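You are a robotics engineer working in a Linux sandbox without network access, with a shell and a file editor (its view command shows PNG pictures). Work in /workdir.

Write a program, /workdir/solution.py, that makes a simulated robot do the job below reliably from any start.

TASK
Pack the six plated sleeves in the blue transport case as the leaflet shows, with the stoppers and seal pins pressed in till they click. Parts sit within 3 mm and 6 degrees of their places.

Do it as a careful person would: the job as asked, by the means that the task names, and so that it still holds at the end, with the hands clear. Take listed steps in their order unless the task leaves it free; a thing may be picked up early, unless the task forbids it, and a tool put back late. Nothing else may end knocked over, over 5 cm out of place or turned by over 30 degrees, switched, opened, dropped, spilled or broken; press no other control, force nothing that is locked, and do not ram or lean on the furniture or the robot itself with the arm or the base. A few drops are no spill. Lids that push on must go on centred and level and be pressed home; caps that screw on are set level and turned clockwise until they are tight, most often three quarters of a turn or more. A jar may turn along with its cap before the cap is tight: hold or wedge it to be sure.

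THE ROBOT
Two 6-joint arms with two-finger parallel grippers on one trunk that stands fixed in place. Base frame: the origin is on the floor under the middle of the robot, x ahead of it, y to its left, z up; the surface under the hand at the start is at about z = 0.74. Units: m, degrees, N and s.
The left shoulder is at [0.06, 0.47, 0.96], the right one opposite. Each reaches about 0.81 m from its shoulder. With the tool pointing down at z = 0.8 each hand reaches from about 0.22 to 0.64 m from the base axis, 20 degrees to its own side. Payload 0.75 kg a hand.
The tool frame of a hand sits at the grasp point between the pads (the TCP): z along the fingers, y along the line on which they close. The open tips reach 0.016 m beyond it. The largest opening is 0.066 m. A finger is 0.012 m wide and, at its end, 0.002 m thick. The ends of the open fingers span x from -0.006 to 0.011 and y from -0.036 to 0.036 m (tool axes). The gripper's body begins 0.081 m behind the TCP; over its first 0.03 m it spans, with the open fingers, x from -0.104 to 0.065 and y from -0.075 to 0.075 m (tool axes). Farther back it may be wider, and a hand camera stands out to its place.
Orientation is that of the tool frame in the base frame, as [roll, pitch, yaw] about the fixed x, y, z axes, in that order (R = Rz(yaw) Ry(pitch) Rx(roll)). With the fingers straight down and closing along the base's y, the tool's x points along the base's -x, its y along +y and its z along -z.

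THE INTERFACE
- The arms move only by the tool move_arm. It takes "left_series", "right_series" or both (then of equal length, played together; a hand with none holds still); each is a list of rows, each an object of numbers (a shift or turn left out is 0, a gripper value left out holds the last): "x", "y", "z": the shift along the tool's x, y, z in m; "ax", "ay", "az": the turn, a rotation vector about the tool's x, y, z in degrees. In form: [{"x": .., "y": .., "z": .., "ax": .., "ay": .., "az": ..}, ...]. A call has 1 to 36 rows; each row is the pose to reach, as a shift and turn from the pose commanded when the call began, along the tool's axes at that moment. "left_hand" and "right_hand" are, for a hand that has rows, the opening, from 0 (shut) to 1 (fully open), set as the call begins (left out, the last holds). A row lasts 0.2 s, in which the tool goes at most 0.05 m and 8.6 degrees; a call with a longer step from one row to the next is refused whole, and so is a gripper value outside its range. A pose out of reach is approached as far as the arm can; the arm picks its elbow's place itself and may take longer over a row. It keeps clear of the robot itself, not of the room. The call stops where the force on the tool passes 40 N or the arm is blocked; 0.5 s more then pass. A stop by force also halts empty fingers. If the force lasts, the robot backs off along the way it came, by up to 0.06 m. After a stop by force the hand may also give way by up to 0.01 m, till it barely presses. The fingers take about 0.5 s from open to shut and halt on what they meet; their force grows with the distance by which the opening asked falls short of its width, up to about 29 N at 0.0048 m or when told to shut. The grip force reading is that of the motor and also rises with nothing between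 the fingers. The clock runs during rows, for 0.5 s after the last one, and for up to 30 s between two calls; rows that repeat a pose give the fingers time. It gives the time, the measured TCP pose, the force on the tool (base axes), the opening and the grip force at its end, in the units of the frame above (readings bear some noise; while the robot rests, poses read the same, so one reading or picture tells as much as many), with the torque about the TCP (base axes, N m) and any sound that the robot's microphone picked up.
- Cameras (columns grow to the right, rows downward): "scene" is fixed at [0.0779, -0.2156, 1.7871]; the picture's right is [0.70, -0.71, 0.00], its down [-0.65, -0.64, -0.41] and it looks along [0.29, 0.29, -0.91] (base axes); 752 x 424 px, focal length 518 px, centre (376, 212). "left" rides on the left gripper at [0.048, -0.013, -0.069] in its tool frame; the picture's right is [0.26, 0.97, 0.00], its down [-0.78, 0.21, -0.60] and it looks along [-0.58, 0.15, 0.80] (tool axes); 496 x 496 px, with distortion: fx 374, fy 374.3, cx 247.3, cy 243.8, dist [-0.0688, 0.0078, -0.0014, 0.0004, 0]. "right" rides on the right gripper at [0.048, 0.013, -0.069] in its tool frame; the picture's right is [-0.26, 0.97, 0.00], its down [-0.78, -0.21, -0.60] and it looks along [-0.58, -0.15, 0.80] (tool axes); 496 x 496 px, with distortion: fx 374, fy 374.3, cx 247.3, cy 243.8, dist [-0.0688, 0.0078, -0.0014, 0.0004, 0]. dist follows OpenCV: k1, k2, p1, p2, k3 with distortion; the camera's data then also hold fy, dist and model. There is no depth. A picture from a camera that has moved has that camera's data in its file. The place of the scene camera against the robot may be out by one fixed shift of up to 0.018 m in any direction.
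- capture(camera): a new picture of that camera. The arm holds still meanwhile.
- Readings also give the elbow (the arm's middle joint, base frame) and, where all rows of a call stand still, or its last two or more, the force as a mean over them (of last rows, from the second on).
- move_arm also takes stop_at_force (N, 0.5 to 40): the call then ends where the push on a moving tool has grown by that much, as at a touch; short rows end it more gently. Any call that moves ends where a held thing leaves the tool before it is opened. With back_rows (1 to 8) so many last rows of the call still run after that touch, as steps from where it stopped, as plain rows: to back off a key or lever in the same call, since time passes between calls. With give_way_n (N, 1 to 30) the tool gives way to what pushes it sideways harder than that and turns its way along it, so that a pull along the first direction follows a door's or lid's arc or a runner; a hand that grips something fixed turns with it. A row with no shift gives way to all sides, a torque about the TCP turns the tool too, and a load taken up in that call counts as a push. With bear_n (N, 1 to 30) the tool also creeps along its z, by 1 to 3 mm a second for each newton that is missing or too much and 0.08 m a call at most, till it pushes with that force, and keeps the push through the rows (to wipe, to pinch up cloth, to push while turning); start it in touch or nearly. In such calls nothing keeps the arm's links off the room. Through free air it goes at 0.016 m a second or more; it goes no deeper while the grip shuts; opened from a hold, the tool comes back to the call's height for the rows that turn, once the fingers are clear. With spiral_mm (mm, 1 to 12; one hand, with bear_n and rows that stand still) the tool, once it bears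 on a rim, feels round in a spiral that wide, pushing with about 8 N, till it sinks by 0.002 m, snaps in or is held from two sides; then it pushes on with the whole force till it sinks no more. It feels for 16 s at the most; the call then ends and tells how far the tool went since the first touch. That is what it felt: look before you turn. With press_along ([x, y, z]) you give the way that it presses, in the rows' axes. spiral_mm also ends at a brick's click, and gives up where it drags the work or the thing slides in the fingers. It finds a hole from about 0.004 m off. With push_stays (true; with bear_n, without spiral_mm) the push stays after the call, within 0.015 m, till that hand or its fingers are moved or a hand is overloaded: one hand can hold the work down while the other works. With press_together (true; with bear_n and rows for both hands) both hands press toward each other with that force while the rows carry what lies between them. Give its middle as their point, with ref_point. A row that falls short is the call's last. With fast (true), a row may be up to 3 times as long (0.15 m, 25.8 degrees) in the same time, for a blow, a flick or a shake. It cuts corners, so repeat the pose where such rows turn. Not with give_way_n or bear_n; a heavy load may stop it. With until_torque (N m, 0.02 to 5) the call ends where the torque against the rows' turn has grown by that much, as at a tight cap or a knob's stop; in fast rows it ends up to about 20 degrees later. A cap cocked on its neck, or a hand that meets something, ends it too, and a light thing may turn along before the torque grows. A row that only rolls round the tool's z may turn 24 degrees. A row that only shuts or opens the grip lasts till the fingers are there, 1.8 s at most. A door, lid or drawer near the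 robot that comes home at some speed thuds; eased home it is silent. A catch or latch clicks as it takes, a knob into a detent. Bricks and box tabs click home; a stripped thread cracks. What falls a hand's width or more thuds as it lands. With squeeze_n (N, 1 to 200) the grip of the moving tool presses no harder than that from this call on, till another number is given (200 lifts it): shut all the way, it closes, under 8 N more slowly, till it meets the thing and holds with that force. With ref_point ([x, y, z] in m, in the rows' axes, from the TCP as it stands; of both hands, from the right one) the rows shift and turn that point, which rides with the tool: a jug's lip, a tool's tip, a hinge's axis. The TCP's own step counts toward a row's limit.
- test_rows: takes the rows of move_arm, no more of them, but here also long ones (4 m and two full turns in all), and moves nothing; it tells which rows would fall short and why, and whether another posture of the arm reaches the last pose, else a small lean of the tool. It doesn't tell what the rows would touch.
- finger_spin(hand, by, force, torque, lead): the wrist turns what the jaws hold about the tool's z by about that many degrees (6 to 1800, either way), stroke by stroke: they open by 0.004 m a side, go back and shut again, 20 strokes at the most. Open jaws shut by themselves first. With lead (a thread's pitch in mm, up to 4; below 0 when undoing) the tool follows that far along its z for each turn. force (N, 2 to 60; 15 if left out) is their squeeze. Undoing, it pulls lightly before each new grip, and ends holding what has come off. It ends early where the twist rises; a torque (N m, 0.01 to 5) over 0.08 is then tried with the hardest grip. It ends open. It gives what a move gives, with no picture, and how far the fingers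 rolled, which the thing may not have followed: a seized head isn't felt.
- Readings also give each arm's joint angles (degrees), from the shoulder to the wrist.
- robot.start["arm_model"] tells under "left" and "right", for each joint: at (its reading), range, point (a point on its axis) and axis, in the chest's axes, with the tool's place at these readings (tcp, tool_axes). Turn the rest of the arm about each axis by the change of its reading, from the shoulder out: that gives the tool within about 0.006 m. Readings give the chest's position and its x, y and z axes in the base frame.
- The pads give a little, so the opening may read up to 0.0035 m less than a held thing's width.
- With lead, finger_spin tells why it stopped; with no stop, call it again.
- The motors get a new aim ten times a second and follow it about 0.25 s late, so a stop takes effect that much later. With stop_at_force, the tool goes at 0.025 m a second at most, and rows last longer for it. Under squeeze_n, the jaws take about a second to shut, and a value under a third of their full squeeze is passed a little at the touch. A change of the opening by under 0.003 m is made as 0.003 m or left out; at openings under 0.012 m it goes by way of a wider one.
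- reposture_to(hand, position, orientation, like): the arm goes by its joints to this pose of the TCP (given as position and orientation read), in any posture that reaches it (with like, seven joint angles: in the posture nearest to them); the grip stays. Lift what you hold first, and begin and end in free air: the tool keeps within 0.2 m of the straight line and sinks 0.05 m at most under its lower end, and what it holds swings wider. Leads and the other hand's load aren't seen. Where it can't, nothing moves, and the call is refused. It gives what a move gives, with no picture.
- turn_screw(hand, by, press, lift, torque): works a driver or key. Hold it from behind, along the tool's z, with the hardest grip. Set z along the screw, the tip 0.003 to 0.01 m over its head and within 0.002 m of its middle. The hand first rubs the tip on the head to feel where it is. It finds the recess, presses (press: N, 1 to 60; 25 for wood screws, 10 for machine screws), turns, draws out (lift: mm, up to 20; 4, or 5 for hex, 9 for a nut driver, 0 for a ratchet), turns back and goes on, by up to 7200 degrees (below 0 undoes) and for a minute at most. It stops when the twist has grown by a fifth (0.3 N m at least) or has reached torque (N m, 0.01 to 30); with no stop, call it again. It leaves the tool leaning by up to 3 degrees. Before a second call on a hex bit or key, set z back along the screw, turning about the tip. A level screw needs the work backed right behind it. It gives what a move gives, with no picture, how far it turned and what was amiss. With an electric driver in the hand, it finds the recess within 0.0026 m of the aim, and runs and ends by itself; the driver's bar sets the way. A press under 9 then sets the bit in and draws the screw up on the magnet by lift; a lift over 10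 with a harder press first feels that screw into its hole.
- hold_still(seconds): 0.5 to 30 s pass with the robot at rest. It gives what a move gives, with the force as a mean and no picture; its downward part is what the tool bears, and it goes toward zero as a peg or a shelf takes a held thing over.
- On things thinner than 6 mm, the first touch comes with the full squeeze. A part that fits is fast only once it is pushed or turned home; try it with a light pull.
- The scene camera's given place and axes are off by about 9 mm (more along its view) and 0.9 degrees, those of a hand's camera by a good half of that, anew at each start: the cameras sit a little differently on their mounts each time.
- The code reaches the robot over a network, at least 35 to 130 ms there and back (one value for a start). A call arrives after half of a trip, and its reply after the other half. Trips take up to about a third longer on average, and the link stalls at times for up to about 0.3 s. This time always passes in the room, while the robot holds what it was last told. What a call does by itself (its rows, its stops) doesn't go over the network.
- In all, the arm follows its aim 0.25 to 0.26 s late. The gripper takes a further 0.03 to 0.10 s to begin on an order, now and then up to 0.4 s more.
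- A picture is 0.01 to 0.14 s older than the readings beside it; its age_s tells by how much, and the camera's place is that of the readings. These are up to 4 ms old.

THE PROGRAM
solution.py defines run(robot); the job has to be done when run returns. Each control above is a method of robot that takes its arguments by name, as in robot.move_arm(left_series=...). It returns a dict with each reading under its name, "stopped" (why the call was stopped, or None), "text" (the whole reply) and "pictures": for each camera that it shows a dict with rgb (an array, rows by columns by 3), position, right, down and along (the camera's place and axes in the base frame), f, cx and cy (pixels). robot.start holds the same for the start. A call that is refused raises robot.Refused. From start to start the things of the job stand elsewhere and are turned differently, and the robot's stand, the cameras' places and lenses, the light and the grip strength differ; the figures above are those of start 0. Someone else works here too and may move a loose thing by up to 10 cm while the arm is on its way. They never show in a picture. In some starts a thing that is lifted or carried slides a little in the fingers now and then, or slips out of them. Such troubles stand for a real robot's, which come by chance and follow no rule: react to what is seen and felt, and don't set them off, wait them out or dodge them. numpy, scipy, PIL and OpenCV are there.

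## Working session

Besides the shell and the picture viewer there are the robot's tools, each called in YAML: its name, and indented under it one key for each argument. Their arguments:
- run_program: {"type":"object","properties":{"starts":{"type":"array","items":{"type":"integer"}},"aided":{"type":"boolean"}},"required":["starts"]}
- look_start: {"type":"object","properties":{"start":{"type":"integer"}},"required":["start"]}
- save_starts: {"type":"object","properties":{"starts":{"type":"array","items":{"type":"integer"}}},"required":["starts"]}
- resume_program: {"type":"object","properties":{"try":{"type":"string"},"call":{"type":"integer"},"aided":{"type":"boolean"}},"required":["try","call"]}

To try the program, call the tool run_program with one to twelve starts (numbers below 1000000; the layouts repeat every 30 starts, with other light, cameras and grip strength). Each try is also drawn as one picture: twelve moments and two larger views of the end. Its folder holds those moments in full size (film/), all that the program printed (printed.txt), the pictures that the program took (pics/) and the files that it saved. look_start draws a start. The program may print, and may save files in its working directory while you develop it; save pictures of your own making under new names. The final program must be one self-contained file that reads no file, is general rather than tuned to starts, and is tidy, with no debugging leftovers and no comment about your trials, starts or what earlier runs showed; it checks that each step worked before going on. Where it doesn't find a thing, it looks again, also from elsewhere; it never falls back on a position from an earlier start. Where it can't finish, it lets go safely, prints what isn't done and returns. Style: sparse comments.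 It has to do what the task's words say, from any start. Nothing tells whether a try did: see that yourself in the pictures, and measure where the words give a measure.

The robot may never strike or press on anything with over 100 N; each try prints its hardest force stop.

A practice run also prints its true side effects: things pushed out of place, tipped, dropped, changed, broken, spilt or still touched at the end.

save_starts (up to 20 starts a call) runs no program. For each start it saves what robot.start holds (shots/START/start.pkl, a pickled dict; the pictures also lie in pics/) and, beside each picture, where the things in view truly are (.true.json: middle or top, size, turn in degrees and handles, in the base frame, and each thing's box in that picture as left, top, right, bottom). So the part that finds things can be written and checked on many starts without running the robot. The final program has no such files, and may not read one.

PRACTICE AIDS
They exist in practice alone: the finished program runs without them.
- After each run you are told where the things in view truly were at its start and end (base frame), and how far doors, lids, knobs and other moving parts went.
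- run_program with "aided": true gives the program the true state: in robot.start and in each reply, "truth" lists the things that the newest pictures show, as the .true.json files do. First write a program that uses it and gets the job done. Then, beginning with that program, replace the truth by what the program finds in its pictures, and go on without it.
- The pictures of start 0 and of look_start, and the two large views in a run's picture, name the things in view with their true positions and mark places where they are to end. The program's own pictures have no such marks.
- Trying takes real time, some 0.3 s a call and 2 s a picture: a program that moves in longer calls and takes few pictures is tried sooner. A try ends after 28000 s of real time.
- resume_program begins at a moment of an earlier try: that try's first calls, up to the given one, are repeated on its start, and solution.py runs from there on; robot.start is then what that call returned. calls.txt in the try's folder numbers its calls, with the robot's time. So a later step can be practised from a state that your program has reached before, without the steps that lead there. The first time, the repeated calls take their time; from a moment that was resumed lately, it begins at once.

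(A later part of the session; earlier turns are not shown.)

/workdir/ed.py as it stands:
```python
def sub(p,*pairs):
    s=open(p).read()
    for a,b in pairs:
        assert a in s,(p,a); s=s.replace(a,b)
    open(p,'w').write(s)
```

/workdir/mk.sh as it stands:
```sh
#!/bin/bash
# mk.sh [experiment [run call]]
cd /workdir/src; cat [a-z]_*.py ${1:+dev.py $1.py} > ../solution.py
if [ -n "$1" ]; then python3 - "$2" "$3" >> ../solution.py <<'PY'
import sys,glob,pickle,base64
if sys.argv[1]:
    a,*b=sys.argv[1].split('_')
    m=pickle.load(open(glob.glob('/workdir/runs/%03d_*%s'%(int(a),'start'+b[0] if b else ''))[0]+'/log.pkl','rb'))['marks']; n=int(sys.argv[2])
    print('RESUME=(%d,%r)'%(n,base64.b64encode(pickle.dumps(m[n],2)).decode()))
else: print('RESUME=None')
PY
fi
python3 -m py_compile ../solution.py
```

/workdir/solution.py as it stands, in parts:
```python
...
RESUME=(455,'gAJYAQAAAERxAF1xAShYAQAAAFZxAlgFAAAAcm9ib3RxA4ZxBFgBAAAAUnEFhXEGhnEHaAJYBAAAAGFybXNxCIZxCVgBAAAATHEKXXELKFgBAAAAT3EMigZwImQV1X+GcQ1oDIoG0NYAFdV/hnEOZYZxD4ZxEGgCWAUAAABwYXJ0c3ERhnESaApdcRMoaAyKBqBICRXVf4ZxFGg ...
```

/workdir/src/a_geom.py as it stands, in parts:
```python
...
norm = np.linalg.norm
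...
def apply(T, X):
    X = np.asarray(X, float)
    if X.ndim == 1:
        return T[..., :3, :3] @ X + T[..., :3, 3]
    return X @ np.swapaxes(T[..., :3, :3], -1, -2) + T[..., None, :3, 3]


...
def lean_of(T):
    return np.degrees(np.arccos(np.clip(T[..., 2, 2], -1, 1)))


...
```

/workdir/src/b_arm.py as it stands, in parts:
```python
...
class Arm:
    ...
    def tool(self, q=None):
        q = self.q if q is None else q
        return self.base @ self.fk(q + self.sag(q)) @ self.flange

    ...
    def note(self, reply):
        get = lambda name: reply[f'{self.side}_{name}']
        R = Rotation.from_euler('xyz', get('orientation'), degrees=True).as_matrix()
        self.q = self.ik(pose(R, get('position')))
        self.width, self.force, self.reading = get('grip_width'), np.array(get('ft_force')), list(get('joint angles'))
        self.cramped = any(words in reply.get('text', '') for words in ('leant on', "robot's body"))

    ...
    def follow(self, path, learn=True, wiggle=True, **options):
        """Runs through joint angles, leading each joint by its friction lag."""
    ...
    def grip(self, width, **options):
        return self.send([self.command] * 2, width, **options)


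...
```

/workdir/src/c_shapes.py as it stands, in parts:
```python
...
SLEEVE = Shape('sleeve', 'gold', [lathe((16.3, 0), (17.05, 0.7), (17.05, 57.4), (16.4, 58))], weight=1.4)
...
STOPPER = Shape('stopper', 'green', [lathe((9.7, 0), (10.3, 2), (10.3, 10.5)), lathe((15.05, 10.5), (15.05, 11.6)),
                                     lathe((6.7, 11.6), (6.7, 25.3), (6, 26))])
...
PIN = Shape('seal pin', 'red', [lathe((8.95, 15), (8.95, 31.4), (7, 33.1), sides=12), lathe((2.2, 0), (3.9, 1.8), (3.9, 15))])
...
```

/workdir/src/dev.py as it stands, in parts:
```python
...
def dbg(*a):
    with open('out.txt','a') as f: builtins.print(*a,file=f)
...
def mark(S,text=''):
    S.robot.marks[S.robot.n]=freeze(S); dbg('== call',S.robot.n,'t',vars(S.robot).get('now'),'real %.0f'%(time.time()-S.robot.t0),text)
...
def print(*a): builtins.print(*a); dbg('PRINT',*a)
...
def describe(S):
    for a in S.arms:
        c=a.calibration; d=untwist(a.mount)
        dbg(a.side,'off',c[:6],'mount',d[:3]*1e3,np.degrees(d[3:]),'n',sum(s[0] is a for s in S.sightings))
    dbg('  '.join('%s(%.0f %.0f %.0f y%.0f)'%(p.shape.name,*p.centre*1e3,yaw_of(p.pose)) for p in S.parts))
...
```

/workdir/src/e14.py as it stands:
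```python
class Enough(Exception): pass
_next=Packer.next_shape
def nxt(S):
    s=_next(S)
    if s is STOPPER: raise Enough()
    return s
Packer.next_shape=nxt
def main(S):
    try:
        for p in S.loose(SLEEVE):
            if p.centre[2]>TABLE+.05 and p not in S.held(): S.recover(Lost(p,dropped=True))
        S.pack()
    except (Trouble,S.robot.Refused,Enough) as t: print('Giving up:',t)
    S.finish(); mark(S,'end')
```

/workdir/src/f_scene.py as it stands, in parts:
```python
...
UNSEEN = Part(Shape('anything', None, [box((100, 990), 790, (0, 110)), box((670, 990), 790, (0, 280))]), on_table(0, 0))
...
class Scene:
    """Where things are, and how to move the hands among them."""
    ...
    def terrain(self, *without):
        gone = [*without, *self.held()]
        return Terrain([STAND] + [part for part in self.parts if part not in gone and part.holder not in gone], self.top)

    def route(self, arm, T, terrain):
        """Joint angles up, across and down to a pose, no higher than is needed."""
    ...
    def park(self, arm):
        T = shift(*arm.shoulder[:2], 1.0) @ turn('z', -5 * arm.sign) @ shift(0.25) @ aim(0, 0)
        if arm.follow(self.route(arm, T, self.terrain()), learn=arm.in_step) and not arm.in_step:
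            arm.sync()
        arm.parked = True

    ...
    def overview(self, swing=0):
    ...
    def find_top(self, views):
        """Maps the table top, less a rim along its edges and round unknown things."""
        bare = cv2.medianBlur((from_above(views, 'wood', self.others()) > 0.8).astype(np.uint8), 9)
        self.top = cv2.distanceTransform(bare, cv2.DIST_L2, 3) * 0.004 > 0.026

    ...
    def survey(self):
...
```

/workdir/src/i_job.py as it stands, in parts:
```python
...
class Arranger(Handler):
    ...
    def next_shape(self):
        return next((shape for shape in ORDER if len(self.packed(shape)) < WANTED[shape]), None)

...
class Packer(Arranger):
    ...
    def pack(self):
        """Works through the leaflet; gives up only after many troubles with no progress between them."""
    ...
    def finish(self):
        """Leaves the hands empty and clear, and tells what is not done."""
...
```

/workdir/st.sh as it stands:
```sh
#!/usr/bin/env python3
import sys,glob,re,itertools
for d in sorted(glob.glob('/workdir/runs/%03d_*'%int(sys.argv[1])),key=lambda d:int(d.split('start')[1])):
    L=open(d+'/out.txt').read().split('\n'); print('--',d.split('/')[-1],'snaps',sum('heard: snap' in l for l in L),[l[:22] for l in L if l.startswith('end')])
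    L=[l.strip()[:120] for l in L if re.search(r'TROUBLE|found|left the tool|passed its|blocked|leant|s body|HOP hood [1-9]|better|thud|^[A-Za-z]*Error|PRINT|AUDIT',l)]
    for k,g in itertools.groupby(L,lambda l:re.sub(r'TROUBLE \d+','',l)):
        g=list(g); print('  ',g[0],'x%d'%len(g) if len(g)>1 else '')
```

resume_program:
  try: "024_start28"
  call: 455
  aided: true

```text
start 28: the program ran to its end; ended at 898 s after 0 calls; force stops 0; side effects: none; picture: runs/030_start28/film.png
truly, at the start (base frame, m): transport case middle [0.5, -0.22, 0.76], turned -90.0 degrees; long divider middle [0.61, 0.052, 0.765], turned -86.0 degrees; short divider middle [0.54, 0.047, 0.765], turned -86.0 degrees; short divider middle [0.575, 0.049, 0.765], turned -86.0 degrees; plated sleeve middle [0.634, -0.241, 0.769], turned -148.0 degrees; plated sleeve middle [0.413, 0.029, 0.769], turned 132.0 degrees; plated sleeve middle [0.329, -0.101, 0.769], turned 125.0 degrees; plated sleeve middle [0.592, -0.097, 0.769], turned -115.0 degrees; plated sleeve middle [0.365, 0.13, 0.769], turned -48.0 degrees; plated sleeve middle [0.325, 0.214, 0.769], turned -7.0 degrees; clear hood middle [0.486, -0.519, 0.784], turned -58.0 degrees; green stopper middle [0.64, -0.36, 0.753], turned -141.0 degrees; green stopper middle [0.378, -0.296, 0.753], turned -3.0 degrees; green stopper middle [0.309, -0.595, 0.753], turned -15.0 degrees; green stopper middle [0.271, -0.282, 0.753], turned -169.0 degrees; green stopper middle [0.33, -0.445, 0.753], turned -68.0 degrees
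truly, at the end (base frame, m): transport case middle [0.338, 0.275, 0.76], turned -180.0 degrees; long divider middle [0.338, 0.275, 0.761], turned -180.0 degrees; short divider middle [0.316, 0.275, 0.761], turned -90.0 degrees; short divider middle [0.361, 0.275, 0.761], turned -90.0 degrees; plated sleeve middle [0.634, -0.241, 0.769], turned -148.0 degrees; plated sleeve middle [0.383, 0.298, 0.773], turned 158.0 degrees; plated sleeve middle [0.366, -0.077, 0.757], turned 122.0 degrees; plated sleeve middle [0.592, -0.097, 0.769], turned -115.0 degrees; plated sleeve middle [0.34, 0.251, 0.773], turned -87.0 degrees; plated sleeve middle [0.338, 0.297, 0.773], turned -14.0 degrees; clear hood middle [0.486, -0.519, 0.784], turned -58.0 degrees; green stopper middle [0.64, -0.36, 0.753], turned -141.0 degrees; green stopper middle [0.378, -0.296, 0.753], turned -3.0 degrees; green stopper middle [0.309, -0.595, 0.753], turned -15.0 degrees; green stopper middle [0.271, -0.282, 0.753], turned -169.0 degrees; green stopper middle [0.33, -0.445, 0.753], turned -68.0 degrees
AttributeError: 'Packer' object has no attribute 'top'
```

```bash
cd /workdir && python3 - <<'EOF'
from ed import sub
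sub('src/e14.py',("""    try:
        for p in""","""    try:
        if not hasattr(S,'top'):
            S.top=None
            for a in S.arms: a.note(S.robot.start)
            S.parts.append(UNSEEN); v=S.overview(); S.parts.remove(UNSEEN); S.find_top(v)
        for p in"""))
EOF
./mk.sh e14 24_28 455
```

```text
(no output)
```

resume_program:
  try: "024_start28"
  call: 455
  aided: true

```text
start 28: the program ran to its end; ended at 1346 s after 215 calls; force stops 0; side effects: none; picture: runs/031_start28/film.png
truly, at the start (base frame, m): transport case middle [0.5, -0.22, 0.76], turned -90.0 degrees; long divider middle [0.61, 0.052, 0.765], turned -86.0 degrees; short divider middle [0.54, 0.047, 0.765], turned -86.0 degrees; short divider middle [0.575, 0.049, 0.765], turned -86.0 degrees; plated sleeve middle [0.634, -0.241, 0.769], turned -148.0 degrees; plated sleeve middle [0.413, 0.029, 0.769], turned 132.0 degrees; plated sleeve middle [0.329, -0.101, 0.769], turned 125.0 degrees; plated sleeve middle [0.592, -0.097, 0.769], turned -115.0 degrees; plated sleeve middle [0.365, 0.13, 0.769], turned -48.0 degrees; plated sleeve middle [0.325, 0.214, 0.769], turned -7.0 degrees; clear hood middle [0.486, -0.519, 0.784], turned -58.0 degrees; green stopper middle [0.64, -0.36, 0.753], turned -141.0 degrees; green stopper middle [0.378, -0.296, 0.753], turned -3.0 degrees; green stopper middle [0.309, -0.595, 0.753], turned -15.0 degrees; green stopper middle [0.271, -0.282, 0.753], turned -169.0 degrees; green stopper middle [0.33, -0.445, 0.753], turned -68.0 degrees
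truly, at the end (base frame, m): transport case middle [0.338, 0.275, 0.76], turned -180.0 degrees; long divider middle [0.338, 0.275, 0.761], turned -180.0 degrees; short divider middle [0.316, 0.275, 0.761], turned -90.0 degrees; short divider middle [0.361, 0.275, 0.761], turned -90.0 degrees; plated sleeve middle [0.293, 0.297, 0.773], turned -79.0 degrees; plated sleeve middle [0.383, 0.298, 0.773], turned 158.0 degrees; plated sleeve middle [0.383, 0.254, 0.773], turned -118.0 degrees; plated sleeve middle [0.293, 0.252, 0.773], turned -84.0 degrees; plated sleeve middle [0.34, 0.251, 0.773], turned -87.0 degrees; plated sleeve middle [0.338, 0.297, 0.773], turned -14.0 degrees; clear hood middle [0.486, -0.519, 0.784], turned -58.0 degrees; green stopper middle [0.64, -0.36, 0.753], turned -141.0 degrees; green stopper middle [0.378, -0.296, 0.753], turned -3.0 degrees; green stopper middle [0.309, -0.595, 0.753], turned -15.0 degrees; green stopper middle [0.271, -0.282, 0.753], turned -169.0 degrees; green stopper middle [0.33, -0.445, 0.753], turned -68.0 degrees
Giving up: 
Not done: 6 x stopper, 1 x hood, 2 x seal pin.
```

```bash
cd /workdir && grep -v -E 'settle|bring|lower|TRUE' runs/031_start28/out.txt | cut -c1-220 | head -60
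```

```text
TROUBLE 486 the sleeve slipped from the hand
   measure 490 bore 0 0 [0. 0. 0. 0. 0. 0.] sd [4.  4.  1.5]
   measure 493 bore 0 10 [-0.5  0.5  0.1 -0.  -0.  -0. ] sd [3.83 3.84 1.47]
   measure 497 bore 0 0 [0. 0. 0. 0. 0. 0.] sd [4.  4.  1.5]
   measure 490 bore 0 0 [0. 0. 0. 0. 0. 0.] sd [4.  4.  1.5]
   measure 493 bore 0 10 [0. 0. 0. 0. 0. 0.] sd [4.  4.  1.5]
   measure 497 bore 0 0 [0. 0. 0. 0. 0. 0.] sd [4.  4.  1.5]
   measure 490 bore 0 0 [0. 0. 0. 0. 0. 0.] sd [4.  4.  1.5]
   measure 493 bore 6 11 [-1.5 -1.2 -0.6 -0.   0.  -0. ] sd [1.87 3.19 1.15]
   measure 497 bore 0 0 [0. 0. 0. 0. 0. 0.] sd [4.  4.  1.5]
   ends 0.0 2.6461002155026394 67
   sought sleeve [ 0.34 -0.1   0.88] -> [(array([ 0.64, -0.24,  0.77]), np.float64(0.01248735201102827)), (array([ 0.6 , -0.09,  0.77]), np.float64(0.0048668036541005336)), (array([ 0.37, -0.07,  0.76]), np.float64(90.01
== call 497 t 1009.8 real 67 sleeve
  workload 5.123156058046557 [] 0
== call 497 t 1009.8 real 67 sleeve
   right [ 0.64 -0.24  0.77] goal None cost 7.7 skew 0 grasp [ 0.  0. 50.] tilt 25
   measure 501 sleeve 102 115 [ 0.5  0.1  0.6 -0.1 -0.   0. ] sd [0.37 0.12 0.26]
   measure 503 sleeve 77 104 [-0.   0.4  0.3  0.2 -0.1 -0. ] sd [0.35 0.12 0.31]
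   gripped 0.0335 [ 0.2  0.1 -0.6 -0.1  0.  -0.2] q [22.56 47.84 68.16 -2.23 39.58 -4.89]
   in hand 511 sleeve [(96, 113), (97, 113), (98, 113)] [-0.4 -0.  -0.5  0.3 -0.2 -0.2] w 0.0335
== call 511 t 1045.0 real 92 sleeve
   right [ 0.64 -0.24  0.79] goal None cost 7.5 skew 0 grasp [ 0.  0. 50.] tilt 25
   in hand 513 sleeve [(43, 111), (83, 108), (84, 108)] [ 2.   0.2  4.4 -0.2 -0.7  0. ] w 0.0332
   off [ 1.8  1.8 -4.   0.4 -0.9  0.3]
== call 518 t 1060.0 real 103 sleeve
   left [0.31 0.06 0.77] goal 1 cost 3.7 skew 0 grasp [ 0.  0. 50.] tilt 0
   measure 523 sleeve 73 84 [ 0.6 -1.1  0.1 -0.   0.  -0. ] sd [0.24 0.35 0.46]
   measure 525 sleeve 67 101 [-0.2  0.8  0.8 -0.1 -0.1  0. ] sd [0.22 0.19 0.53]
   gripped 0.0338 [ 0.5 -0.  -0.8 -0.3 -0.1  0.2] q [-58.06  36.69  84.66  -2.08  59.94  -3.31]
   in hand 535 sleeve [(55, 91), (54, 90), (56, 91)] [-0.  -0.   0.2  0.1 -0.1  0. ] w 0.0338
== call 535 t 1094.7 real 121 sleeve
   left [0.31 0.06 0.8 ] goal 1 cost 3.7 skew 0 grasp [ 0.  0. 50.] tilt 0
   in hand 537 sleeve [(34, 52), (34, 52), (35, 52)] [ 0.  -0.   0.   0.1  0.3  0. ] w 0.0338
   measure 537 case 177 185 [ 0.  -0.1 -0.2  0.2  0.1  0.3] sd [0.11 0.11 0.28]
   off [ 0.6 -0.1  0.9  0.2  0.  -0.1]
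   measure 552 case 184 193 [ 0.3 -0.3  0.1  0.2  0.1  0. ] sd [0.1  0.11 0.26]
   measure 552 bore 42 49 [-0.5  0.4 -0.1 -0.  -0.  -0. ] sd [0.34 0.21 0.95]
   SEAT [  45.5  -22.8    3.9   -0.     0.  -120.2]
== call 553 t 1120.0 real 141 sleeve
   right [ 0.6  -0.09  0.77] goal None cost 8.3 skew 0 grasp [ 0.  0. 50.] tilt 30
   measure 557 sleeve 103 115 [ 1.   0.1  0.2 -0.  -0.  -0. ] sd [0.38 0.18 0.25]
   measure 559 sleeve 74 104 [-0.5  0.4  0.4  0.1 -0.1 -0. ] sd [0.34 0.15 0.27]
   gripped 0.0335 [ 0.4  0.9  0.3 -0.2  0.1  0.5] q [36.75 52.39 61.17 -6.83 37.35  4.44]
   in hand 569 sleeve [(91, 111), (91, 110), (94, 111)] [-0.1 -0.1 -0.4  0.7 -0.2 -0.4] w 0.0335
== call 569 t 1153.9 real 161 sleeve
   right [ 0.6  -0.09  0.79] goal None cost 7.8 skew 0 grasp [ 0.  0. 50.] tilt 30
   in hand 571 sleeve [(90, 110), (90, 110), (89, 111)] [-0.1 -0.  -0.1  0.3  0.  -0.2] w 0.0335
   off [ 3.3  0.   2.1 -0.4 -0.6  0.2]
   in hand 573 sleeve [(87, 111), (90, 110), (93, 111)] [ 0.  -0.   0.1  0.1 -0.1 -0. ] w 0.0335
   off [-0.2  0.5  0.2 -0.4  0.1 -0.2]
== call 578 t 1169.6 real 173 sleeve
   left [0.39 0.06 0.77] goal 1 cost 3.7 skew 0 grasp [ 0.  0. 50.] tilt 5
   measure 581 sleeve 73 80 [-0.4 -0.1  0.  -0.   0.1 -0. ] sd [0.3  0.32 0.41]
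   measure 583 sleeve 71 106 [-0.1  0.3 -0.   0.  -0.1  0. ] sd [0.21 0.2  0.5 ]
   gripped 0.0335 [ 0.3  0.1  0.3  0.2  0.1 -0.5] q [-50.52  41.76  75.6   -2.41  59.17  -6.17]
   in hand 593 sleeve [(62, 96), (60, 96), (63, 96)] [-0.1 -0.   0.   0.   0.2 -0. ] w 0.0335
== call 593 t 1202.7 real 191 sleeve
   left [0.39 0.06 0.8 ] goal 1 cost 3.7 skew 0 grasp [ 0.  0. 50.] tilt 5
   in hand 595 sleeve [(60, 79), (60, 79), (62, 78)] [ 0.1 -0.   0.1  0.1  0.2 -0. ] w 0.0335
   measure 595 case 96 101 [-0.  -0.  -0.5 -0.  -0.1 -0.1] sd [0.14 0.13 0.52]
```

```bash
cd /workdir && grep -v -E 'settle|bring|lower|TRUE' runs/031_start28/out.txt | cut -c1-150 | tail -n +64 | head -50; python3 rv.py 31_28 3 0.9 $(grep -v -E 'settle|bring|lower|TRUE' runs/031_start28/out.txt | tail -n +64 | grep -oE "(in hand|measure) [0-9]+" | grep -oE "[0-9]+" | uniq | sed 's/^/-/' | tail -9) && echo ok
```

```text
   SEAT [  45.6   22.4    4.3   -0.     0.  -150.3]
== call 613 t 1231.1 real 216 sleeve
   right [ 0.37 -0.07  0.76] goal None cost 11.2 skew 0 grasp [ 5.6  0.  29. ] tilt 110
   measure 617 sleeve 77 103 [ 0.4  0.1 -0.4  0.  -0.  -0.2] sd [0.4  0.2  0.41]
   measure 619 sleeve 105 120 [-0.4 -0.2 -0.3  0.  -0.1 -0. ] sd [0.28 0.14 0.26]
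   gripped 0.0335 [ 0.1  1.  -0.  -0.4 -0.1 -0.4] q [ 56.15  35.9   99.83 -20.92  27.41  34.84]
   in hand 628 sleeve [(121, 152), (125, 152), (125, 151)] [ 0.2  0.1 -0.1  0.3  0.   0.4] w 0.0335
== call 628 t 1263.5 real 242 sleeve
   right [ 0.37 -0.08  0.78] goal None cost 10.9 skew 0 grasp [ 5.6  0.  29. ] tilt 110
   in hand 630 sleeve [(30, 152), (115, 150), (113, 151)] [ 1.2 -0.   2.7 -0.   1.1 -0.2] w 0.0335
   off [ 1.9 -0.1 -1.2 -0.2  0.8 -0. ]
== call 635 t 1277.3 real 258 sleeve
   left [0.34 0.03 0.76] goal 0 cost 6.4 skew 0 grasp [ 0.  0. 50.] tilt 30
   measure 640 sleeve 69 81 [ 1.7  1.  -0.  -0.1  0.1 -0.1] sd [0.35 0.66 0.2 ]
   measure 642 sleeve 73 97 [-0.3  0.   0.1 -0.1  0.1 -0.3] sd [0.2  0.3  0.17]
   gripped 0.0335 [-0.1 -0.3 -0.6 -0.2  0.6 -0.3] q [-33.54  52.43  86.41 -74.6   66.87 129.42]
   in hand 652 sleeve [(58, 76), (59, 76), (62, 76)] [ 0.  -0.1  0.  -0.1 -0.  -0. ] w 0.0335
== call 652 t 1310.5 real 287 sleeve
   left [0.35 0.03 0.79] goal 0 cost 4.5 skew 0 grasp [ 0.  0. 50.] tilt 30
   in hand 654 sleeve [(35, 48), (31, 48), (32, 48)] [-0.1 -0.   0.  -0.   0.1 -0. ] w 0.0335
   measure 654 case 79 98 [ 0.   0.2 -0.5  0.  -0.1  0.1] sd [0.29 0.11 0.49]
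   off [-1.2  2.6 -1.3  0.4 -0.3  0.2]
   measure 665 case 100 136 [-0.1  0.  -0.8  0.1 -0.1  0.1] sd [0.22 0.1  0.41]
   measure 665 bore 44 48 [ 0.4  0.7 -0.6 -0.   0.  -0. ] sd [0.14 0.15 0.95]
   SEAT [-45.1  21.5   3.4   0.   -0.  -40. ]
PRINT Giving up: 
PRINT Not done: 6 x stopper, 1 x hood, 2 x seal pin.
== call 670 t 1346.0 real 324 end
end real 324 cpu 15 ['VmHWM:\t  371404 kB\n']
ok
```

View /workdir/v/a.png

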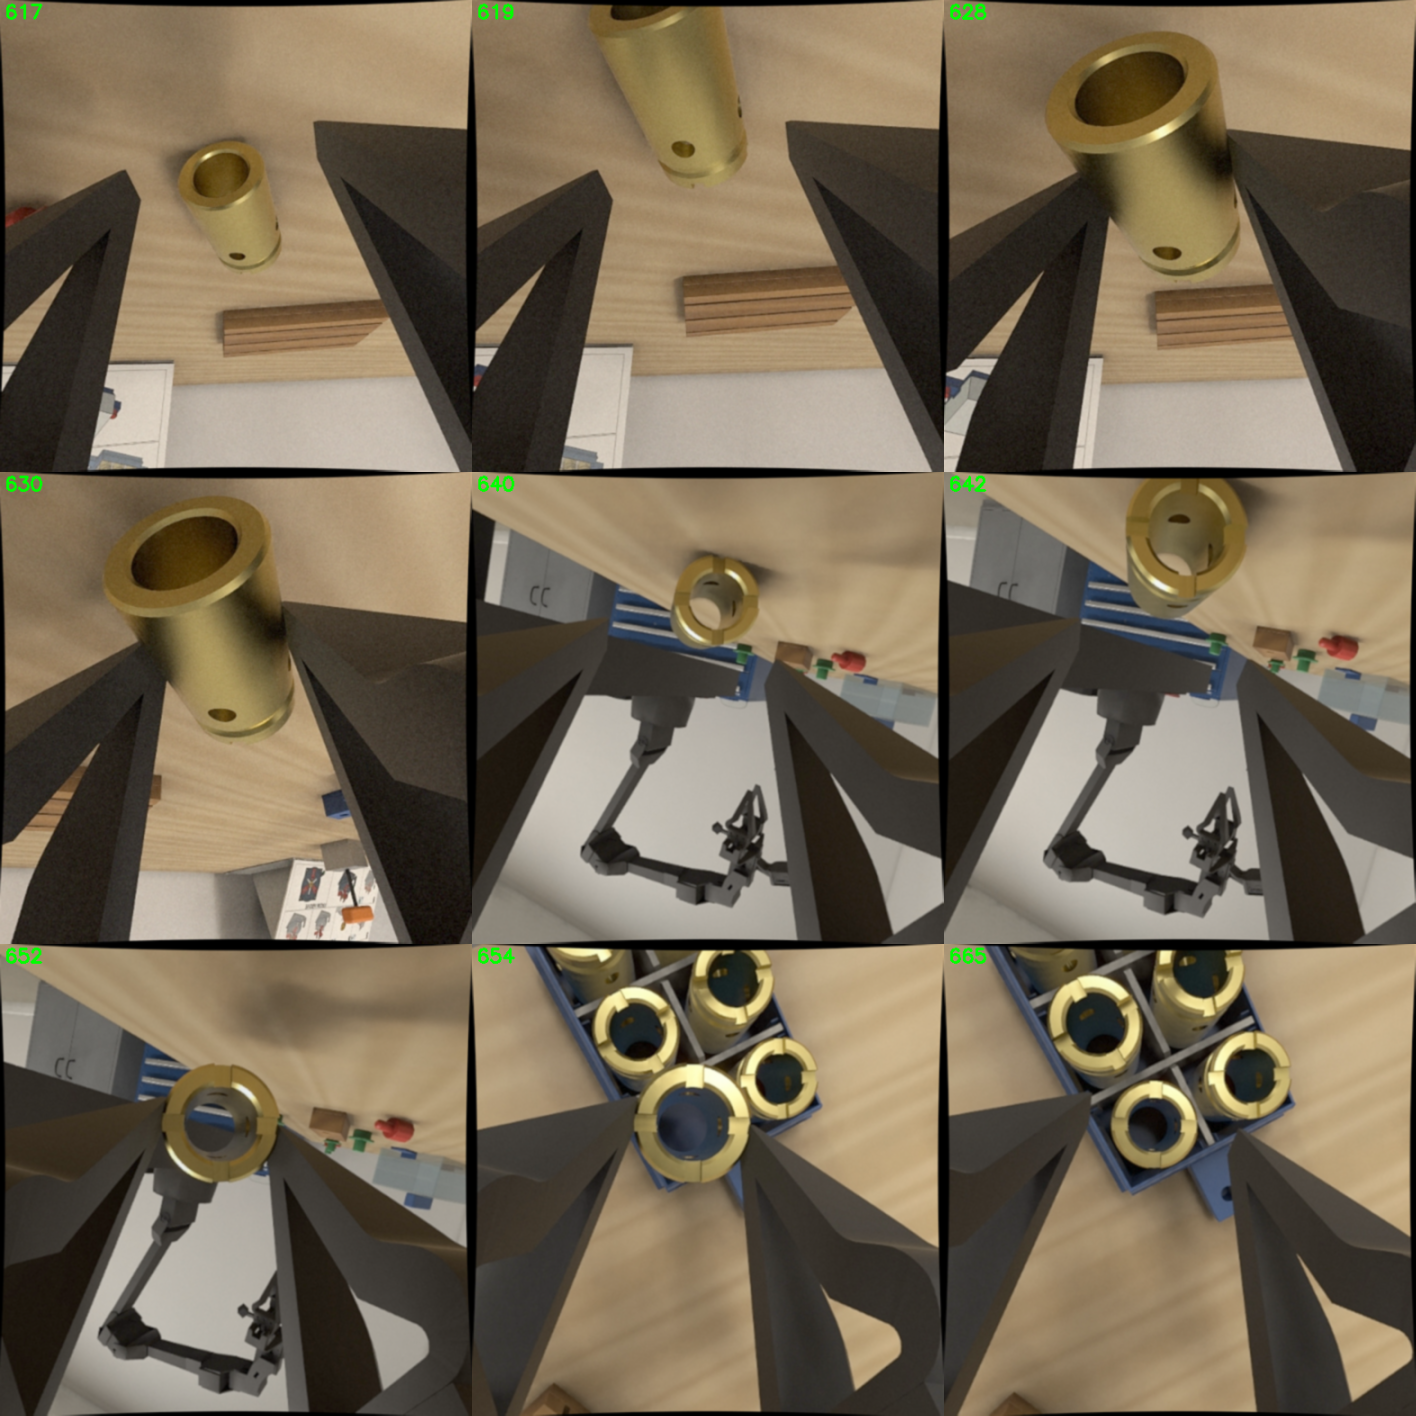

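```bash
cd /workdir && cat > src/e15.py <<'EOF'
_travel=Scene.travel
RNG=np.random.default_rng()
DROPS={SLEEVE:[2,5,8],STOPPER:[3],PIN:[1]}; SEEN={}
def travel(S,arm,T,width=None):
    p=arm.load
    if p and p.shape in DROPS and p.shape is S.next_shape() and UNSEEN not in S.parts and norm((T-arm.tool())[:2,3])>.06:
        SEEN[p.shape]=SEEN.get(p.shape,0)+1
        if SEEN[p.shape] in DROPS[p.shape]:
            for o in S.arms:
                if o is not arm and not o.parked: S.park(o)
            path=S.route(arm,T,S.terrain()); f=RNG.uniform(.15,.75)
            arm.follow(path[:int(len(path)*f)+1],learn=False)
            dbg('TROUBLE provoked',p.shape.name,'f %.2f'%f,apply(arm.tool()@arm.grasp,p.shape.centre),'lean %.0f'%lean_of(arm.tool()@arm.grasp))
            arm.grip(.06); mark(S,'dropped'); arm.grip(0)
    return _travel(S,arm,T,width)
Scene.travel=travel
def main(S):
    try:
        if not RESUME: S.survey(); describe(S)
        S.pack()
    except (Trouble,S.robot.Refused) as t: print('Giving up:',t)
    S.finish(); mark(S,'end')
EOF
./mk.sh e15; cp -r src old/src_032
```

```text
(no output)
```

run_program:
  starts: [32,35,37,40,43,46]
  aided: true

```text
start 32: the program ran to its end; ended at 1679 s after 799 calls; force stops 0; side effects: none; picture: runs/032_start32/film.png
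truly, at the start (base frame, m): transport case middle [0.506, 0.115, 0.76], turned -39.0 degrees; long divider middle [0.6, 0.33, 0.765], turned -90.0 degrees; short divider middle [0.53, 0.33, 0.765], turned -90.0 degrees; short divider middle [0.565, 0.33, 0.765], turned -90.0 degrees; plated sleeve middle [0.385, 0.364, 0.769], turned -162.0 degrees; plated sleeve middle [0.477, 0.447, 0.769], turned 125.0 degrees; plated sleeve middle [0.462, 0.339, 0.769], turned -37.0 degrees; plated sleeve middle [0.653, 0.285, 0.769], turned -134.0 degrees; plated sleeve middle [0.394, 0.268, 0.769], turned 170.0 degrees; plated sleeve middle [0.302, 0.196, 0.769], turned -127.0 degrees; clear hood middle [0.613, -0.231, 0.784], turned -128.0 degrees; green stopper middle [0.621, -0.038, 0.753], turned 11.0 degrees; green stopper middle [0.404, -0.092, 0.753], turned 174.0 degrees; green stopper middle [0.369, -0.04, 0.753], turned 158.0 degrees; green stopper middle [0.546, -0.072, 0.753], turned -157.0 degrees; green stopper middle [0.659, 0.077, 0.753], turned 29.0 degrees
truly, at the end (base frame, m): transport case middle [0.45, 0.095, 0.76], turned -75.0 degrees; long divider middle [0.449, 0.095, 0.761], turned -74.0 degrees; short divider middle [0.443, 0.117, 0.761], turned 15.0 degrees; short divider middle [0.456, 0.073, 0.761], turned 15.0 degrees; plated sleeve middle [0.428, 0.089, 0.773], turned 170.0 degrees; plated sleeve middle [0.44, 0.046, 0.773], turned 27.0 degrees; plated sleeve middle [0.459, 0.145, 0.773], turned -41.0 degrees; plated sleeve middle [0.485, 0.057, 0.773], turned -167.0 degrees; plated sleeve middle [0.155, 0.104, 0.075], turned 148.0 degrees; plated sleeve middle [0.416, 0.132, 0.773], turned -124.0 degrees; clear hood middle [0.613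, -0.231, 0.784], turned -128.0 degrees; green stopper middle [0.621, -0.038, 0.753], turned 11.0 degrees; green stopper middle [0.404, -0.092, 0.753], turned 174.0 degrees; green stopper middle [0.369, -0.04, 0.753], turned 158.0 degrees; green stopper middle [0.546, -0.072, 0.753], turned -157.0 degrees; green stopper middle [0.659, 0.077, 0.753], turned 29.0 degrees
Giving up: the sleeve is nowhere to be seen
Not done: 1 x sleeve, 6 x stopper, 1 x hood, 2 x seal pin.

start 35: the program ran to its end; ended at 2012 s after 1002 calls; force stops 0; side effects: none; picture: runs/032_start35/film.png
truly, at the start (base frame, m): transport case middle [0.545, 0.001, 0.76], turned 88.0 degrees; long divider middle [0.582, 0.306, 0.765], turned -96.0 degrees; short divider middle [0.513, 0.313, 0.765], turned -96.0 degrees; short divider middle [0.548, 0.309, 0.765], turned -96.0 degrees; plated sleeve middle [0.407, 0.173, 0.769], turned -162.0 degrees; plated sleeve middle [0.566, 0.447, 0.769], turned 8.0 degrees; plated sleeve middle [0.307, 0.354, 0.769], turned 99.0 degrees; plated sleeve middle [0.608, 0.168, 0.769], turned 10.0 degrees; plated sleeve middle [0.474, 0.164, 0.769], turned 74.0 degrees; plated sleeve middle [0.29, 0.165, 0.769], turned 174.0 degrees; clear hood middle [0.57, -0.24, 0.784], turned -90.0 degrees; green stopper middle [0.352, -0.206, 0.753], turned 113.0 degrees; green stopper middle [0.293, -0.187, 0.753], turned -22.0 degrees; green stopper middle [0.388, -0.062, 0.753], turned -80.0 degrees; green stopper middle [0.486, -0.338, 0.753], turned 96.0 degrees; green stopper middle [0.31, -0.3, 0.753], turned -116.0 degrees
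truly, at the end (base frame, m): transport case middle [0.475, 0.036, 0.76], turned 60.0 degrees; long divider middle [0.475, 0.036, 0.761], turned -120.0 degrees; short divider middle [0.464, 0.016, 0.761], turned -30.0 degrees; short divider middle [0.486, 0.056, 0.761], turned -30.0 degrees; plated sleeve middle [0.455, 0.047, 0.773], turned 139.0 degrees; plated sleeve middle [0.477, 0.086, 0.773], turned -27.0 degrees; plated sleeve middle [0.494, 0.025, 0.773], turned 154.0 degrees; plated sleeve middle [0.516, 0.063, 0.773], turned 2.0 degrees; plated sleeve middle [0.433, 0.008, 0.773], turned 57.0 degrees; plated sleeve middle [0.471, -0.016, 0.773], turned -86.0 degrees; clear hood middle [0.475, 0.036, 0.804], turned -120.0 degrees; green stopper middle [0.471, -0.016, 0.805], turned 65.0 degrees; green stopper middle [0.494, 0.025, 0.805], turned -137.0 degrees; green stopper middle [0.433, 0.008, 0.805], turned -79.0 degrees; green stopper middle [0.455, 0.047, 0.805], turned 33.0 degrees; green stopper middle [0.516, 0.063, 0.805], turned 91.0 degrees
The case is packed and sealed.

start 37: the program ran to its end; ended at 2124 s after 947 calls; force stops 0; side effects: none; picture: runs/032_start37/film.png
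truly, at the start (base frame, m): transport case middle [0.498, 0.08, 0.76], turned 85.0 degrees; long divider middle [0.618, 0.357, 0.765], turned -97.0 degrees; short divider middle [0.548, 0.366, 0.765], turned -97.0 degrees; short divider middle [0.583, 0.361, 0.765], turned -97.0 degrees; plated sleeve middle [0.411, 0.287, 0.769], turned -82.0 degrees; plated sleeve middle [0.603, 0.22, 0.769], turned 131.0 degrees; plated sleeve middle [0.303, 0.322, 0.769], turned 169.0 degrees; plated sleeve middle [0.333, 0.257, 0.769], turned -135.0 degrees; plated sleeve middle [0.476, 0.346, 0.769], turned -146.0 degrees; plated sleeve middle [0.629, 0.492, 0.769], turned 75.0 degrees; clear hood middle [0.615, -0.213, 0.784], turned -52.0 degrees; green stopper middle [0.347, -0.021, 0.753], turned -166.0 degrees; green stopper middle [0.431, -0.248, 0.753], turned -1.0 degrees; green stopper middle [0.462, -0.067, 0.753], turned 79.0 degrees; green stopper middle [0.423, -0.169, 0.753], turned 120.0 degrees; green stopper middle [0.599, 0.084, 0.753], turned 23.0 degrees
truly, at the end (base frame, m): transport case middle [0.506, 0.074, 0.76], turned 86.0 degrees; long divider middle [0.506, 0.074, 0.761], turned -94.0 degrees; short divider middle [0.507, 0.097, 0.761], turned -4.0 degrees; short divider middle [0.504, 0.052, 0.761], turned -4.0 degrees; plated sleeve middle [0.483, 0.075, 0.773], turned -80.0 degrees; plated sleeve middle [0.531, 0.118, 0.773], turned 123.0 degrees; plated sleeve middle [0.481, 0.03, 0.773], turned -157.0 degrees; plated sleeve middle [0.381, 0.107, 0.766], turned 84.0 degrees; plated sleeve middle [0.486, 0.121, 0.773], turned -172.0 degrees; plated sleeve middle [0.526, 0.028, 0.773], turned -137.0 degrees; clear hood middle [0.615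, -0.213, 0.784], turned -52.0 degrees; green stopper middle [0.347, -0.021, 0.753], turned -166.0 degrees; green stopper middle [0.431, -0.248, 0.753], turned -1.0 degrees; green stopper middle [0.462, -0.067, 0.753], turned 79.0 degrees; green stopper middle [0.423, -0.169, 0.753], turned 120.0 degrees; green stopper middle [0.599, 0.084, 0.753], turned 23.0 degrees
Giving up: the sleeve is nowhere to be seen
Not done: 1 x sleeve, 6 x stopper, 1 x hood, 2 x seal pin.

start 40: the program ran to its end; ended at 2505 s after 1158 calls; force stops 0; side effects: none; picture: runs/032_start40/film.png
truly, at the start (base frame, m): transport case middle [0.556, 0.083, 0.76], turned -90.0 degrees; long divider middle [0.691, 0.306, 0.765], turned -96.0 degrees; short divider middle [0.621, 0.313, 0.765], turned -96.0 degrees; short divider middle [0.656, 0.309, 0.765], turned -96.0 degrees; plated sleeve middle [0.344, 0.147, 0.769], turned -167.0 degrees; plated sleeve middle [0.402, -0.027, 0.769], turned 71.0 degrees; plated sleeve middle [0.479, 0.297, 0.769], turned -104.0 degrees; plated sleeve middle [0.464, 0.168, 0.769], turned 105.0 degrees; plated sleeve middle [0.54, 0.521, 0.769], turned 11.0 degrees; plated sleeve middle [0.528, 0.357, 0.769], turned -99.0 degrees; clear hood middle [0.675, -0.123, 0.784], turned 90.0 degrees; green stopper middle [0.47, -0.115, 0.753], turned 167.0 degrees; green stopper middle [0.416, -0.085, 0.753], turned 1.0 degrees; green stopper middle [0.563, -0.132, 0.753], turned 91.0 degrees; green stopper middle [0.486, -0.24, 0.753], turned 150.0 degrees; green stopper middle [0.379, -0.151, 0.753], turned -76.0 degrees
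truly, at the end (base frame, m): transport case middle [0.561, 0.079, 0.76], turned -89.0 degrees; long divider middle [0.561, 0.079, 0.761], turned -89.0 degrees; short divider middle [0.561, 0.101, 0.761], turned 1.0 degrees; short divider middle [0.562, 0.056, 0.761], turned 1.0 degrees; plated sleeve middle [0.584, 0.035, 0.773], turned 111.0 degrees; plated sleeve middle [0.583, 0.124, 0.773], turned 92.0 degrees; plated sleeve middle [0.54, 0.034, 0.773], turned -178.0 degrees; plated sleeve middle [0.537, 0.124, 0.773], turned 95.0 degrees; plated sleeve middle [0.539, 0.079, 0.773], turned -64.0 degrees; plated sleeve middle [0.583, 0.08, 0.773], turned 103.0 degrees; clear hood middle [0.561, 0.079, 0.804], turned -89.0 degrees; green stopper middle [0.583, 0.08, 0.805], turned -162.0 degrees; green stopper middle [0.539, 0.079, 0.805], turned 8.0 degrees; green stopper middle [0.54, 0.034, 0.805], turned 70.0 degrees; green stopper middle [0.583, 0.124, 0.805], turned -154.0 degrees; green stopper middle [0.537, 0.124, 0.805], turned -46.0 degrees
The case is packed and sealed.

start 43: the program ran to its end; ended at 2500 s after 1113 calls; force stops 0; side effects: none; picture: runs/032_start43/film.png
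truly, at the start (base frame, m): transport case middle [0.531, 0.008, 0.76], turned -169.0 degrees; long divider middle [0.586, 0.297, 0.765], turned -89.0 degrees; short divider middle [0.516, 0.296, 0.765], turned -89.0 degrees; short divider middle [0.551, 0.296, 0.765], turned -89.0 degrees; plated sleeve middle [0.318, 0.184, 0.769], turned 45.0 degrees; plated sleeve middle [0.29, 0.005, 0.769], turned 175.0 degrees; plated sleeve middle [0.679, 0.285, 0.769], turned 80.0 degrees; plated sleeve middle [0.369, -0.071, 0.769], turned 121.0 degrees; plated sleeve middle [0.437, 0.352, 0.769], turned -96.0 degrees; plated sleeve middle [0.442, 0.196, 0.769], turned 102.0 degrees; clear hood middle [0.534, -0.199, 0.784], turned -50.0 degrees; green stopper middle [0.302, -0.087, 0.753], turned 17.0 degrees; green stopper middle [0.314, -0.178, 0.753], turned -2.0 degrees; green stopper middle [0.576, -0.394, 0.753], turned -155.0 degrees; green stopper middle [0.266, -0.178, 0.753], turned -179.0 degrees; green stopper middle [0.415, -0.378, 0.753], turned 156.0 degrees
truly, at the end (base frame, m): transport case middle [0.426, 0.06, 0.76], turned 104.0 degrees; long divider middle [0.426, 0.06, 0.761], turned -76.0 degrees; short divider middle [0.42, 0.082, 0.761], turned 14.0 degrees; short divider middle [0.431, 0.038, 0.761], turned 14.0 degrees; plated sleeve middle [0.396, 0.099, 0.773], turned 43.0 degrees; plated sleeve middle [0.405, 0.055, 0.773], turned -169.0 degrees; plated sleeve middle [0.418, 0.01, 0.773], turned 50.0 degrees; plated sleeve middle [0.459, 0.019, 0.773], turned 137.0 degrees; plated sleeve middle [0.446, 0.063, 0.795], turned -168.0 degrees; plated sleeve middle [0.439, 0.114, 0.773], turned 117.0 degrees; clear hood middle [0.534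, -0.199, 0.784], turned -50.0 degrees; green stopper middle [0.459, 0.019, 0.805], turned 60.0 degrees; green stopper middle [0.298, 0.1, 0.753], turned -130.0 degrees; green stopper middle [0.418, 0.01, 0.805], turned -113.0 degrees; green stopper middle [0.263, -0.178, 0.753], turned 178.0 degrees; green stopper middle [0.405, 0.055, 0.805], turned 111.0 degrees
Giving up: the sleeve is nowhere to be seen
Not done: 1 x sleeve, 2 x stopper, 1 x hood, 2 x seal pin, centring a sleeve, centring a sleeve.

start 46: the program ran to its end; ended at 1910 s after 809 calls; force stops 0; side effects: pack sleeve2 is still touched; picture: runs/032_start46/film.png
truly, at the start (base frame, m): transport case middle [0.619, 0.07, 0.76], turned 94.0 degrees; long divider middle [0.648, 0.441, 0.765], turned -71.0 degrees; short divider middle [0.581, 0.418, 0.765], turned -71.0 degrees; short divider middle [0.615, 0.429, 0.765], turned -71.0 degrees; plated sleeve middle [0.484, -0.069, 0.769], turned -111.0 degrees; plated sleeve middle [0.432, 0.405, 0.769], turned 169.0 degrees; plated sleeve middle [0.493, 0.399, 0.769], turned 106.0 degrees; plated sleeve middle [0.359, 0.343, 0.769], turned -144.0 degrees; plated sleeve middle [0.461, 0.236, 0.769], turned -11.0 degrees; plated sleeve middle [0.479, 0.172, 0.769], turned -178.0 degrees; clear hood middle [0.67, -0.195, 0.784], turned -96.0 degrees; green stopper middle [0.463, -0.156, 0.753], turned -4.0 degrees; green stopper middle [0.348, 0.081, 0.753], turned -104.0 degrees; green stopper middle [0.46, 0.012, 0.753], turned 114.0 degrees; green stopper middle [0.497, 0.068, 0.753], turned 116.0 degrees; green stopper middle [0.55, 0.239, 0.753], turned 16.0 degrees
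truly, at the end (base frame, m): transport case middle [0.364, -0.048, 0.76], turned 91.0 degrees; long divider middle [0.364, -0.048, 0.761], turned -89.0 degrees; short divider middle [0.364, -0.026, 0.761], turned 1.0 degrees; short divider middle [0.365, -0.07, 0.761], turned 1.0 degrees; plated sleeve middle [0.337, -0.004, 0.773], turned -83.0 degrees; plated sleeve middle [0.339, -0.09, 0.773], turned -115.0 degrees; plated sleeve middle [-0.018, 0.243, 0.862], turned -133.0 degrees; plated sleeve middle [0.395, -0.101, 0.791], turned -173.0 degrees; plated sleeve middle [0.34, -0.046, 0.773], turned -79.0 degrees; plated sleeve middle [0.384, -0.006, 0.773], turned 167.0 degrees; clear hood middle [0.67, -0.195, 0.784], turned -96.0 degrees; green stopper middle [0.463, -0.156, 0.753], turned -4.0 degrees; green stopper middle [0.348, 0.081, 0.753], turned -104.0 degrees; green stopper middle [0.544, 0.243, 0.753], turned -5.0 degrees; green stopper middle [0.348, -0.261, 0.753], turned 113.0 degrees; seal pin middle [0.414, 0.309, 0.749], turned 87.0 degrees
Giving up: the sleeve is nowhere to be seen
Not done: 2 x sleeve, 6 x stopper, 1 x hood, 2 x seal pin.
```

```bash
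cd /workdir && ./st.sh 32 | cut -c1-150
```

```text
-- 032_start32 snaps 0 ['end real 1157 cpu 62 [']
   better [0.45 0.1 ] 105.00000000000001 [] 7.790772344187298 
   TROUBLE provoked sleeve f 0.74 [0.47 0.17 0.84] lean 0 
   TROUBLE 310 the sleeve slipped from the hand 
   TROUBLE provoked sleeve f 0.44 [0.44 0.17 0.86] lean 0 
   TROUBLE 399 the sleeve slipped from the hand 
   TROUBLE provoked sleeve f 0.32 [0.35 0.19 0.85] lean 79 
   [call 497] None ['heard: thud, thud'] 
   TROUBLE 497 the sleeve slipped from the hand 
   TROUBLE 597 the sleeve is nowhere to be seen x2
   PRINT Giving up: the sleeve is nowhere to be seen 
   PRINT Not done: 1 x sleeve, 6 x stopper, 1 x hood, 2 x seal pin. 
-- 032_start35 snaps 8 ['end real 1282 cpu 65 [']
   better [0.48 0.04] 59.99999999999999 [] 12.59936267522536 
   TROUBLE provoked sleeve f 0.26 [0.47 0.16 0.86] lean 1 
   TROUBLE 325 the sleeve slipped from the hand 
   TROUBLE 338 lost sight of the sleeve 
   TROUBLE provoked sleeve f 0.31 [0.43 0.14 0.86] lean 1 
   TROUBLE 431 the sleeve slipped from the hand 
   TROUBLE provoked sleeve f 0.59 [0.47 0.19 0.85] lean 15 
   TROUBLE 526 the sleeve slipped from the hand 
   TROUBLE provoked stopper f 0.24 [ 0.49 -0.32  0.84] lean 1 
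   [call 647] None ['heard: thud'] 
   TROUBLE 648 the stopper slipped from the hand 
   AUDIT [np.float64(0.1), np.float64(1.1), np.float64(1.4), np.float64(1.9), np.float64(0.3), np.float64(0.7)] 
   AUDIT [np.float64(0.1), np.float64(1.1), np.float64(0.4), np.float64(0.8), np.float64(0.3), np.float64(0.7)] 
   TROUBLE provoked seal pin f 0.17 [ 0.46 -0.25  0.85] lean 90 
   [call 904] None ['heard: thud'] 
   TROUBLE 905 the seal pin slipped from the hand 
   PRINT The case is packed and sealed. 
-- 032_start37 snaps 0 ['end real 1297 cpu 92 [']
   better [0.5  0.08] 85.79102587529194 [] 6.435756823494891 
   TROUBLE provoked sleeve f 0.62 [0.58 0.21 0.84] lean 0 
   TROUBLE 279 the sleeve slipped from the hand 
   TROUBLE provoked sleeve f 0.69 [0.47 0.07 0.86] lean 1 
   TROUBLE 375 the sleeve slipped from the hand 
   TROUBLE 465 the sleeve does not enter its cell x3
   TROUBLE provoked sleeve f 0.61 [0.42 0.08 0.86] lean 1 
   [call 490] None ['heard: thud'] 
   TROUBLE 491 the sleeve slipped from the hand 
   TROUBLE 591 the sleeve is nowhere to be seen x3
   PRINT Giving up: the sleeve is nowhere to be seen 
   PRINT Not done: 1 x sleeve, 6 x stopper, 1 x hood, 2 x seal pin. 
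-- 032_start40 snaps 8 ['end real 1575 cpu 94 [']
   better rack 0.036 180 18 5.291891067970157 0 
   better [0.56 0.08] 90.1025022599946 ['seal pin'] 18.836120559776788 
   TROUBLE provoked sleeve f 0.24 [ 0.4  -0.03  0.85] lean 1 
   [call 310] None ['heard: thud'] 
   TROUBLE 311 the sleeve slipped from the hand 
   TROUBLE provoked sleeve f 0.29 [0.55 0.3  0.86] lean 3 
   [call 409] None ['heard: thud'] 
   TROUBLE 410 the sleeve slipped from the hand 
   TROUBLE provoked sleeve f 0.64 [0.41 0.03 0.84] lean 90 
   TROUBLE 504 the sleeve slipped from the hand 
   TROUBLE 576 lost sight of the stopper 
   TROUBLE provoked stopper f 0.34 [ 0.41 -0.13  0.85] lean 2 
   TROUBLE 681 the stopper slipped from the hand 
   AUDIT [np.float64(2.1), np.float64(0.4), np.float64(0.6), np.float64(0.1), np.float64(0.8), np.float64(1.0)] 
   AUDIT [np.float64(0.4), np.float64(0.4), np.float64(0.6), np.float64(0.1), np.float64(0.8), np.float64(1.0)] 
   TROUBLE 947 the seal pin sits askew in the hand 
   AUDIT [np.float64(0.4), np.float64(0.4), np.float64(0.6), np.float64(0.1), np.float64(0.8), np.float64(1.0)] 
   TROUBLE provoked seal pin f 0.65 [0.49 0.01 0.86] lean 40 
   TROUBLE 1036 the seal pin slipped from the hand 
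   PRINT The case is packed and sealed. 
-- 032_start43 snaps 4 ['end real 1572 cpu 90 [']
   better [0.42 0.08] 105.00000000000001 [] 7.056050613236997 
   TROUBLE provoked sleeve f 0.26 [0.44 0.33 0.84] lean 0 
   TROUBLE 310 the sleeve slipped from the hand 
   TROUBLE provoked sleeve f 0.56 [0.45 0.14 0.86] lean 0 
   TROUBLE 393 the sleeve slipped from the hand 
   TROUBLE 487 the seal pin sits askew in the hand 
   TROUBLE 497 lost sight of the sleeve 
   TROUBLE provoked sleeve f 0.20 [0.47 0.16 0.85] lean 90 
   TROUBLE 525 the sleeve slipped from the hand 
   TROUBLE 565 the sleeve does not enter its cell 
   TROUBLE 590 lost sight of the case 
   TROUBLE provoked stopper f 0.64 [ 0.39 -0.02  0.85] lean 8 
   TROUBLE 697 the stopper slipped from the hand 
   TROUBLE 793 lost sight of the sleeve 
   TROUBLE 893 the sleeve is nowhere to be seen x2
   PRINT Giving up: the sleeve is nowhere to be seen 
   PRINT Not done: 1 x sleeve, 2 x stopper, 1 x hood, 2 x seal pin, centring a sleeve, centring a sleeve. 
-- 032_start46 snaps 0 ['end real 1243 cpu 68 [']
   better [ 0.4  -0.08] 75.0 ['stopper'] 18.84617974892822 
   TROUBLE provoked sleeve f 0.28 [0.48 0.14 0.84] lean 3 
   TROUBLE 346 the sleeve slipped from the hand 
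   TROUBLE provoked sleeve f 0.48 [0.52 0.17 0.85] lean 16 
   TROUBLE 433 the sleeve slipped from the hand 
   TROUBLE provoked sleeve f 0.70 [ 0.41 -0.11  0.85] lean 1 
   TROUBLE 510 the sleeve slipped from the hand 
   TROUBLE 612 the sleeve is nowhere to be seen 
   TROUBLE 631 lost sight of the case 
   TROUBLE 671 the sleeve does not enter its cell x2
   TROUBLE 708 lost sight of the sleeve 
   PRINT Giving up: the sleeve is nowhere to be seen 
   PRINT Not done: 2 x sleeve, 6 x stopper, 1 x hood, 2 x seal pin. 
```

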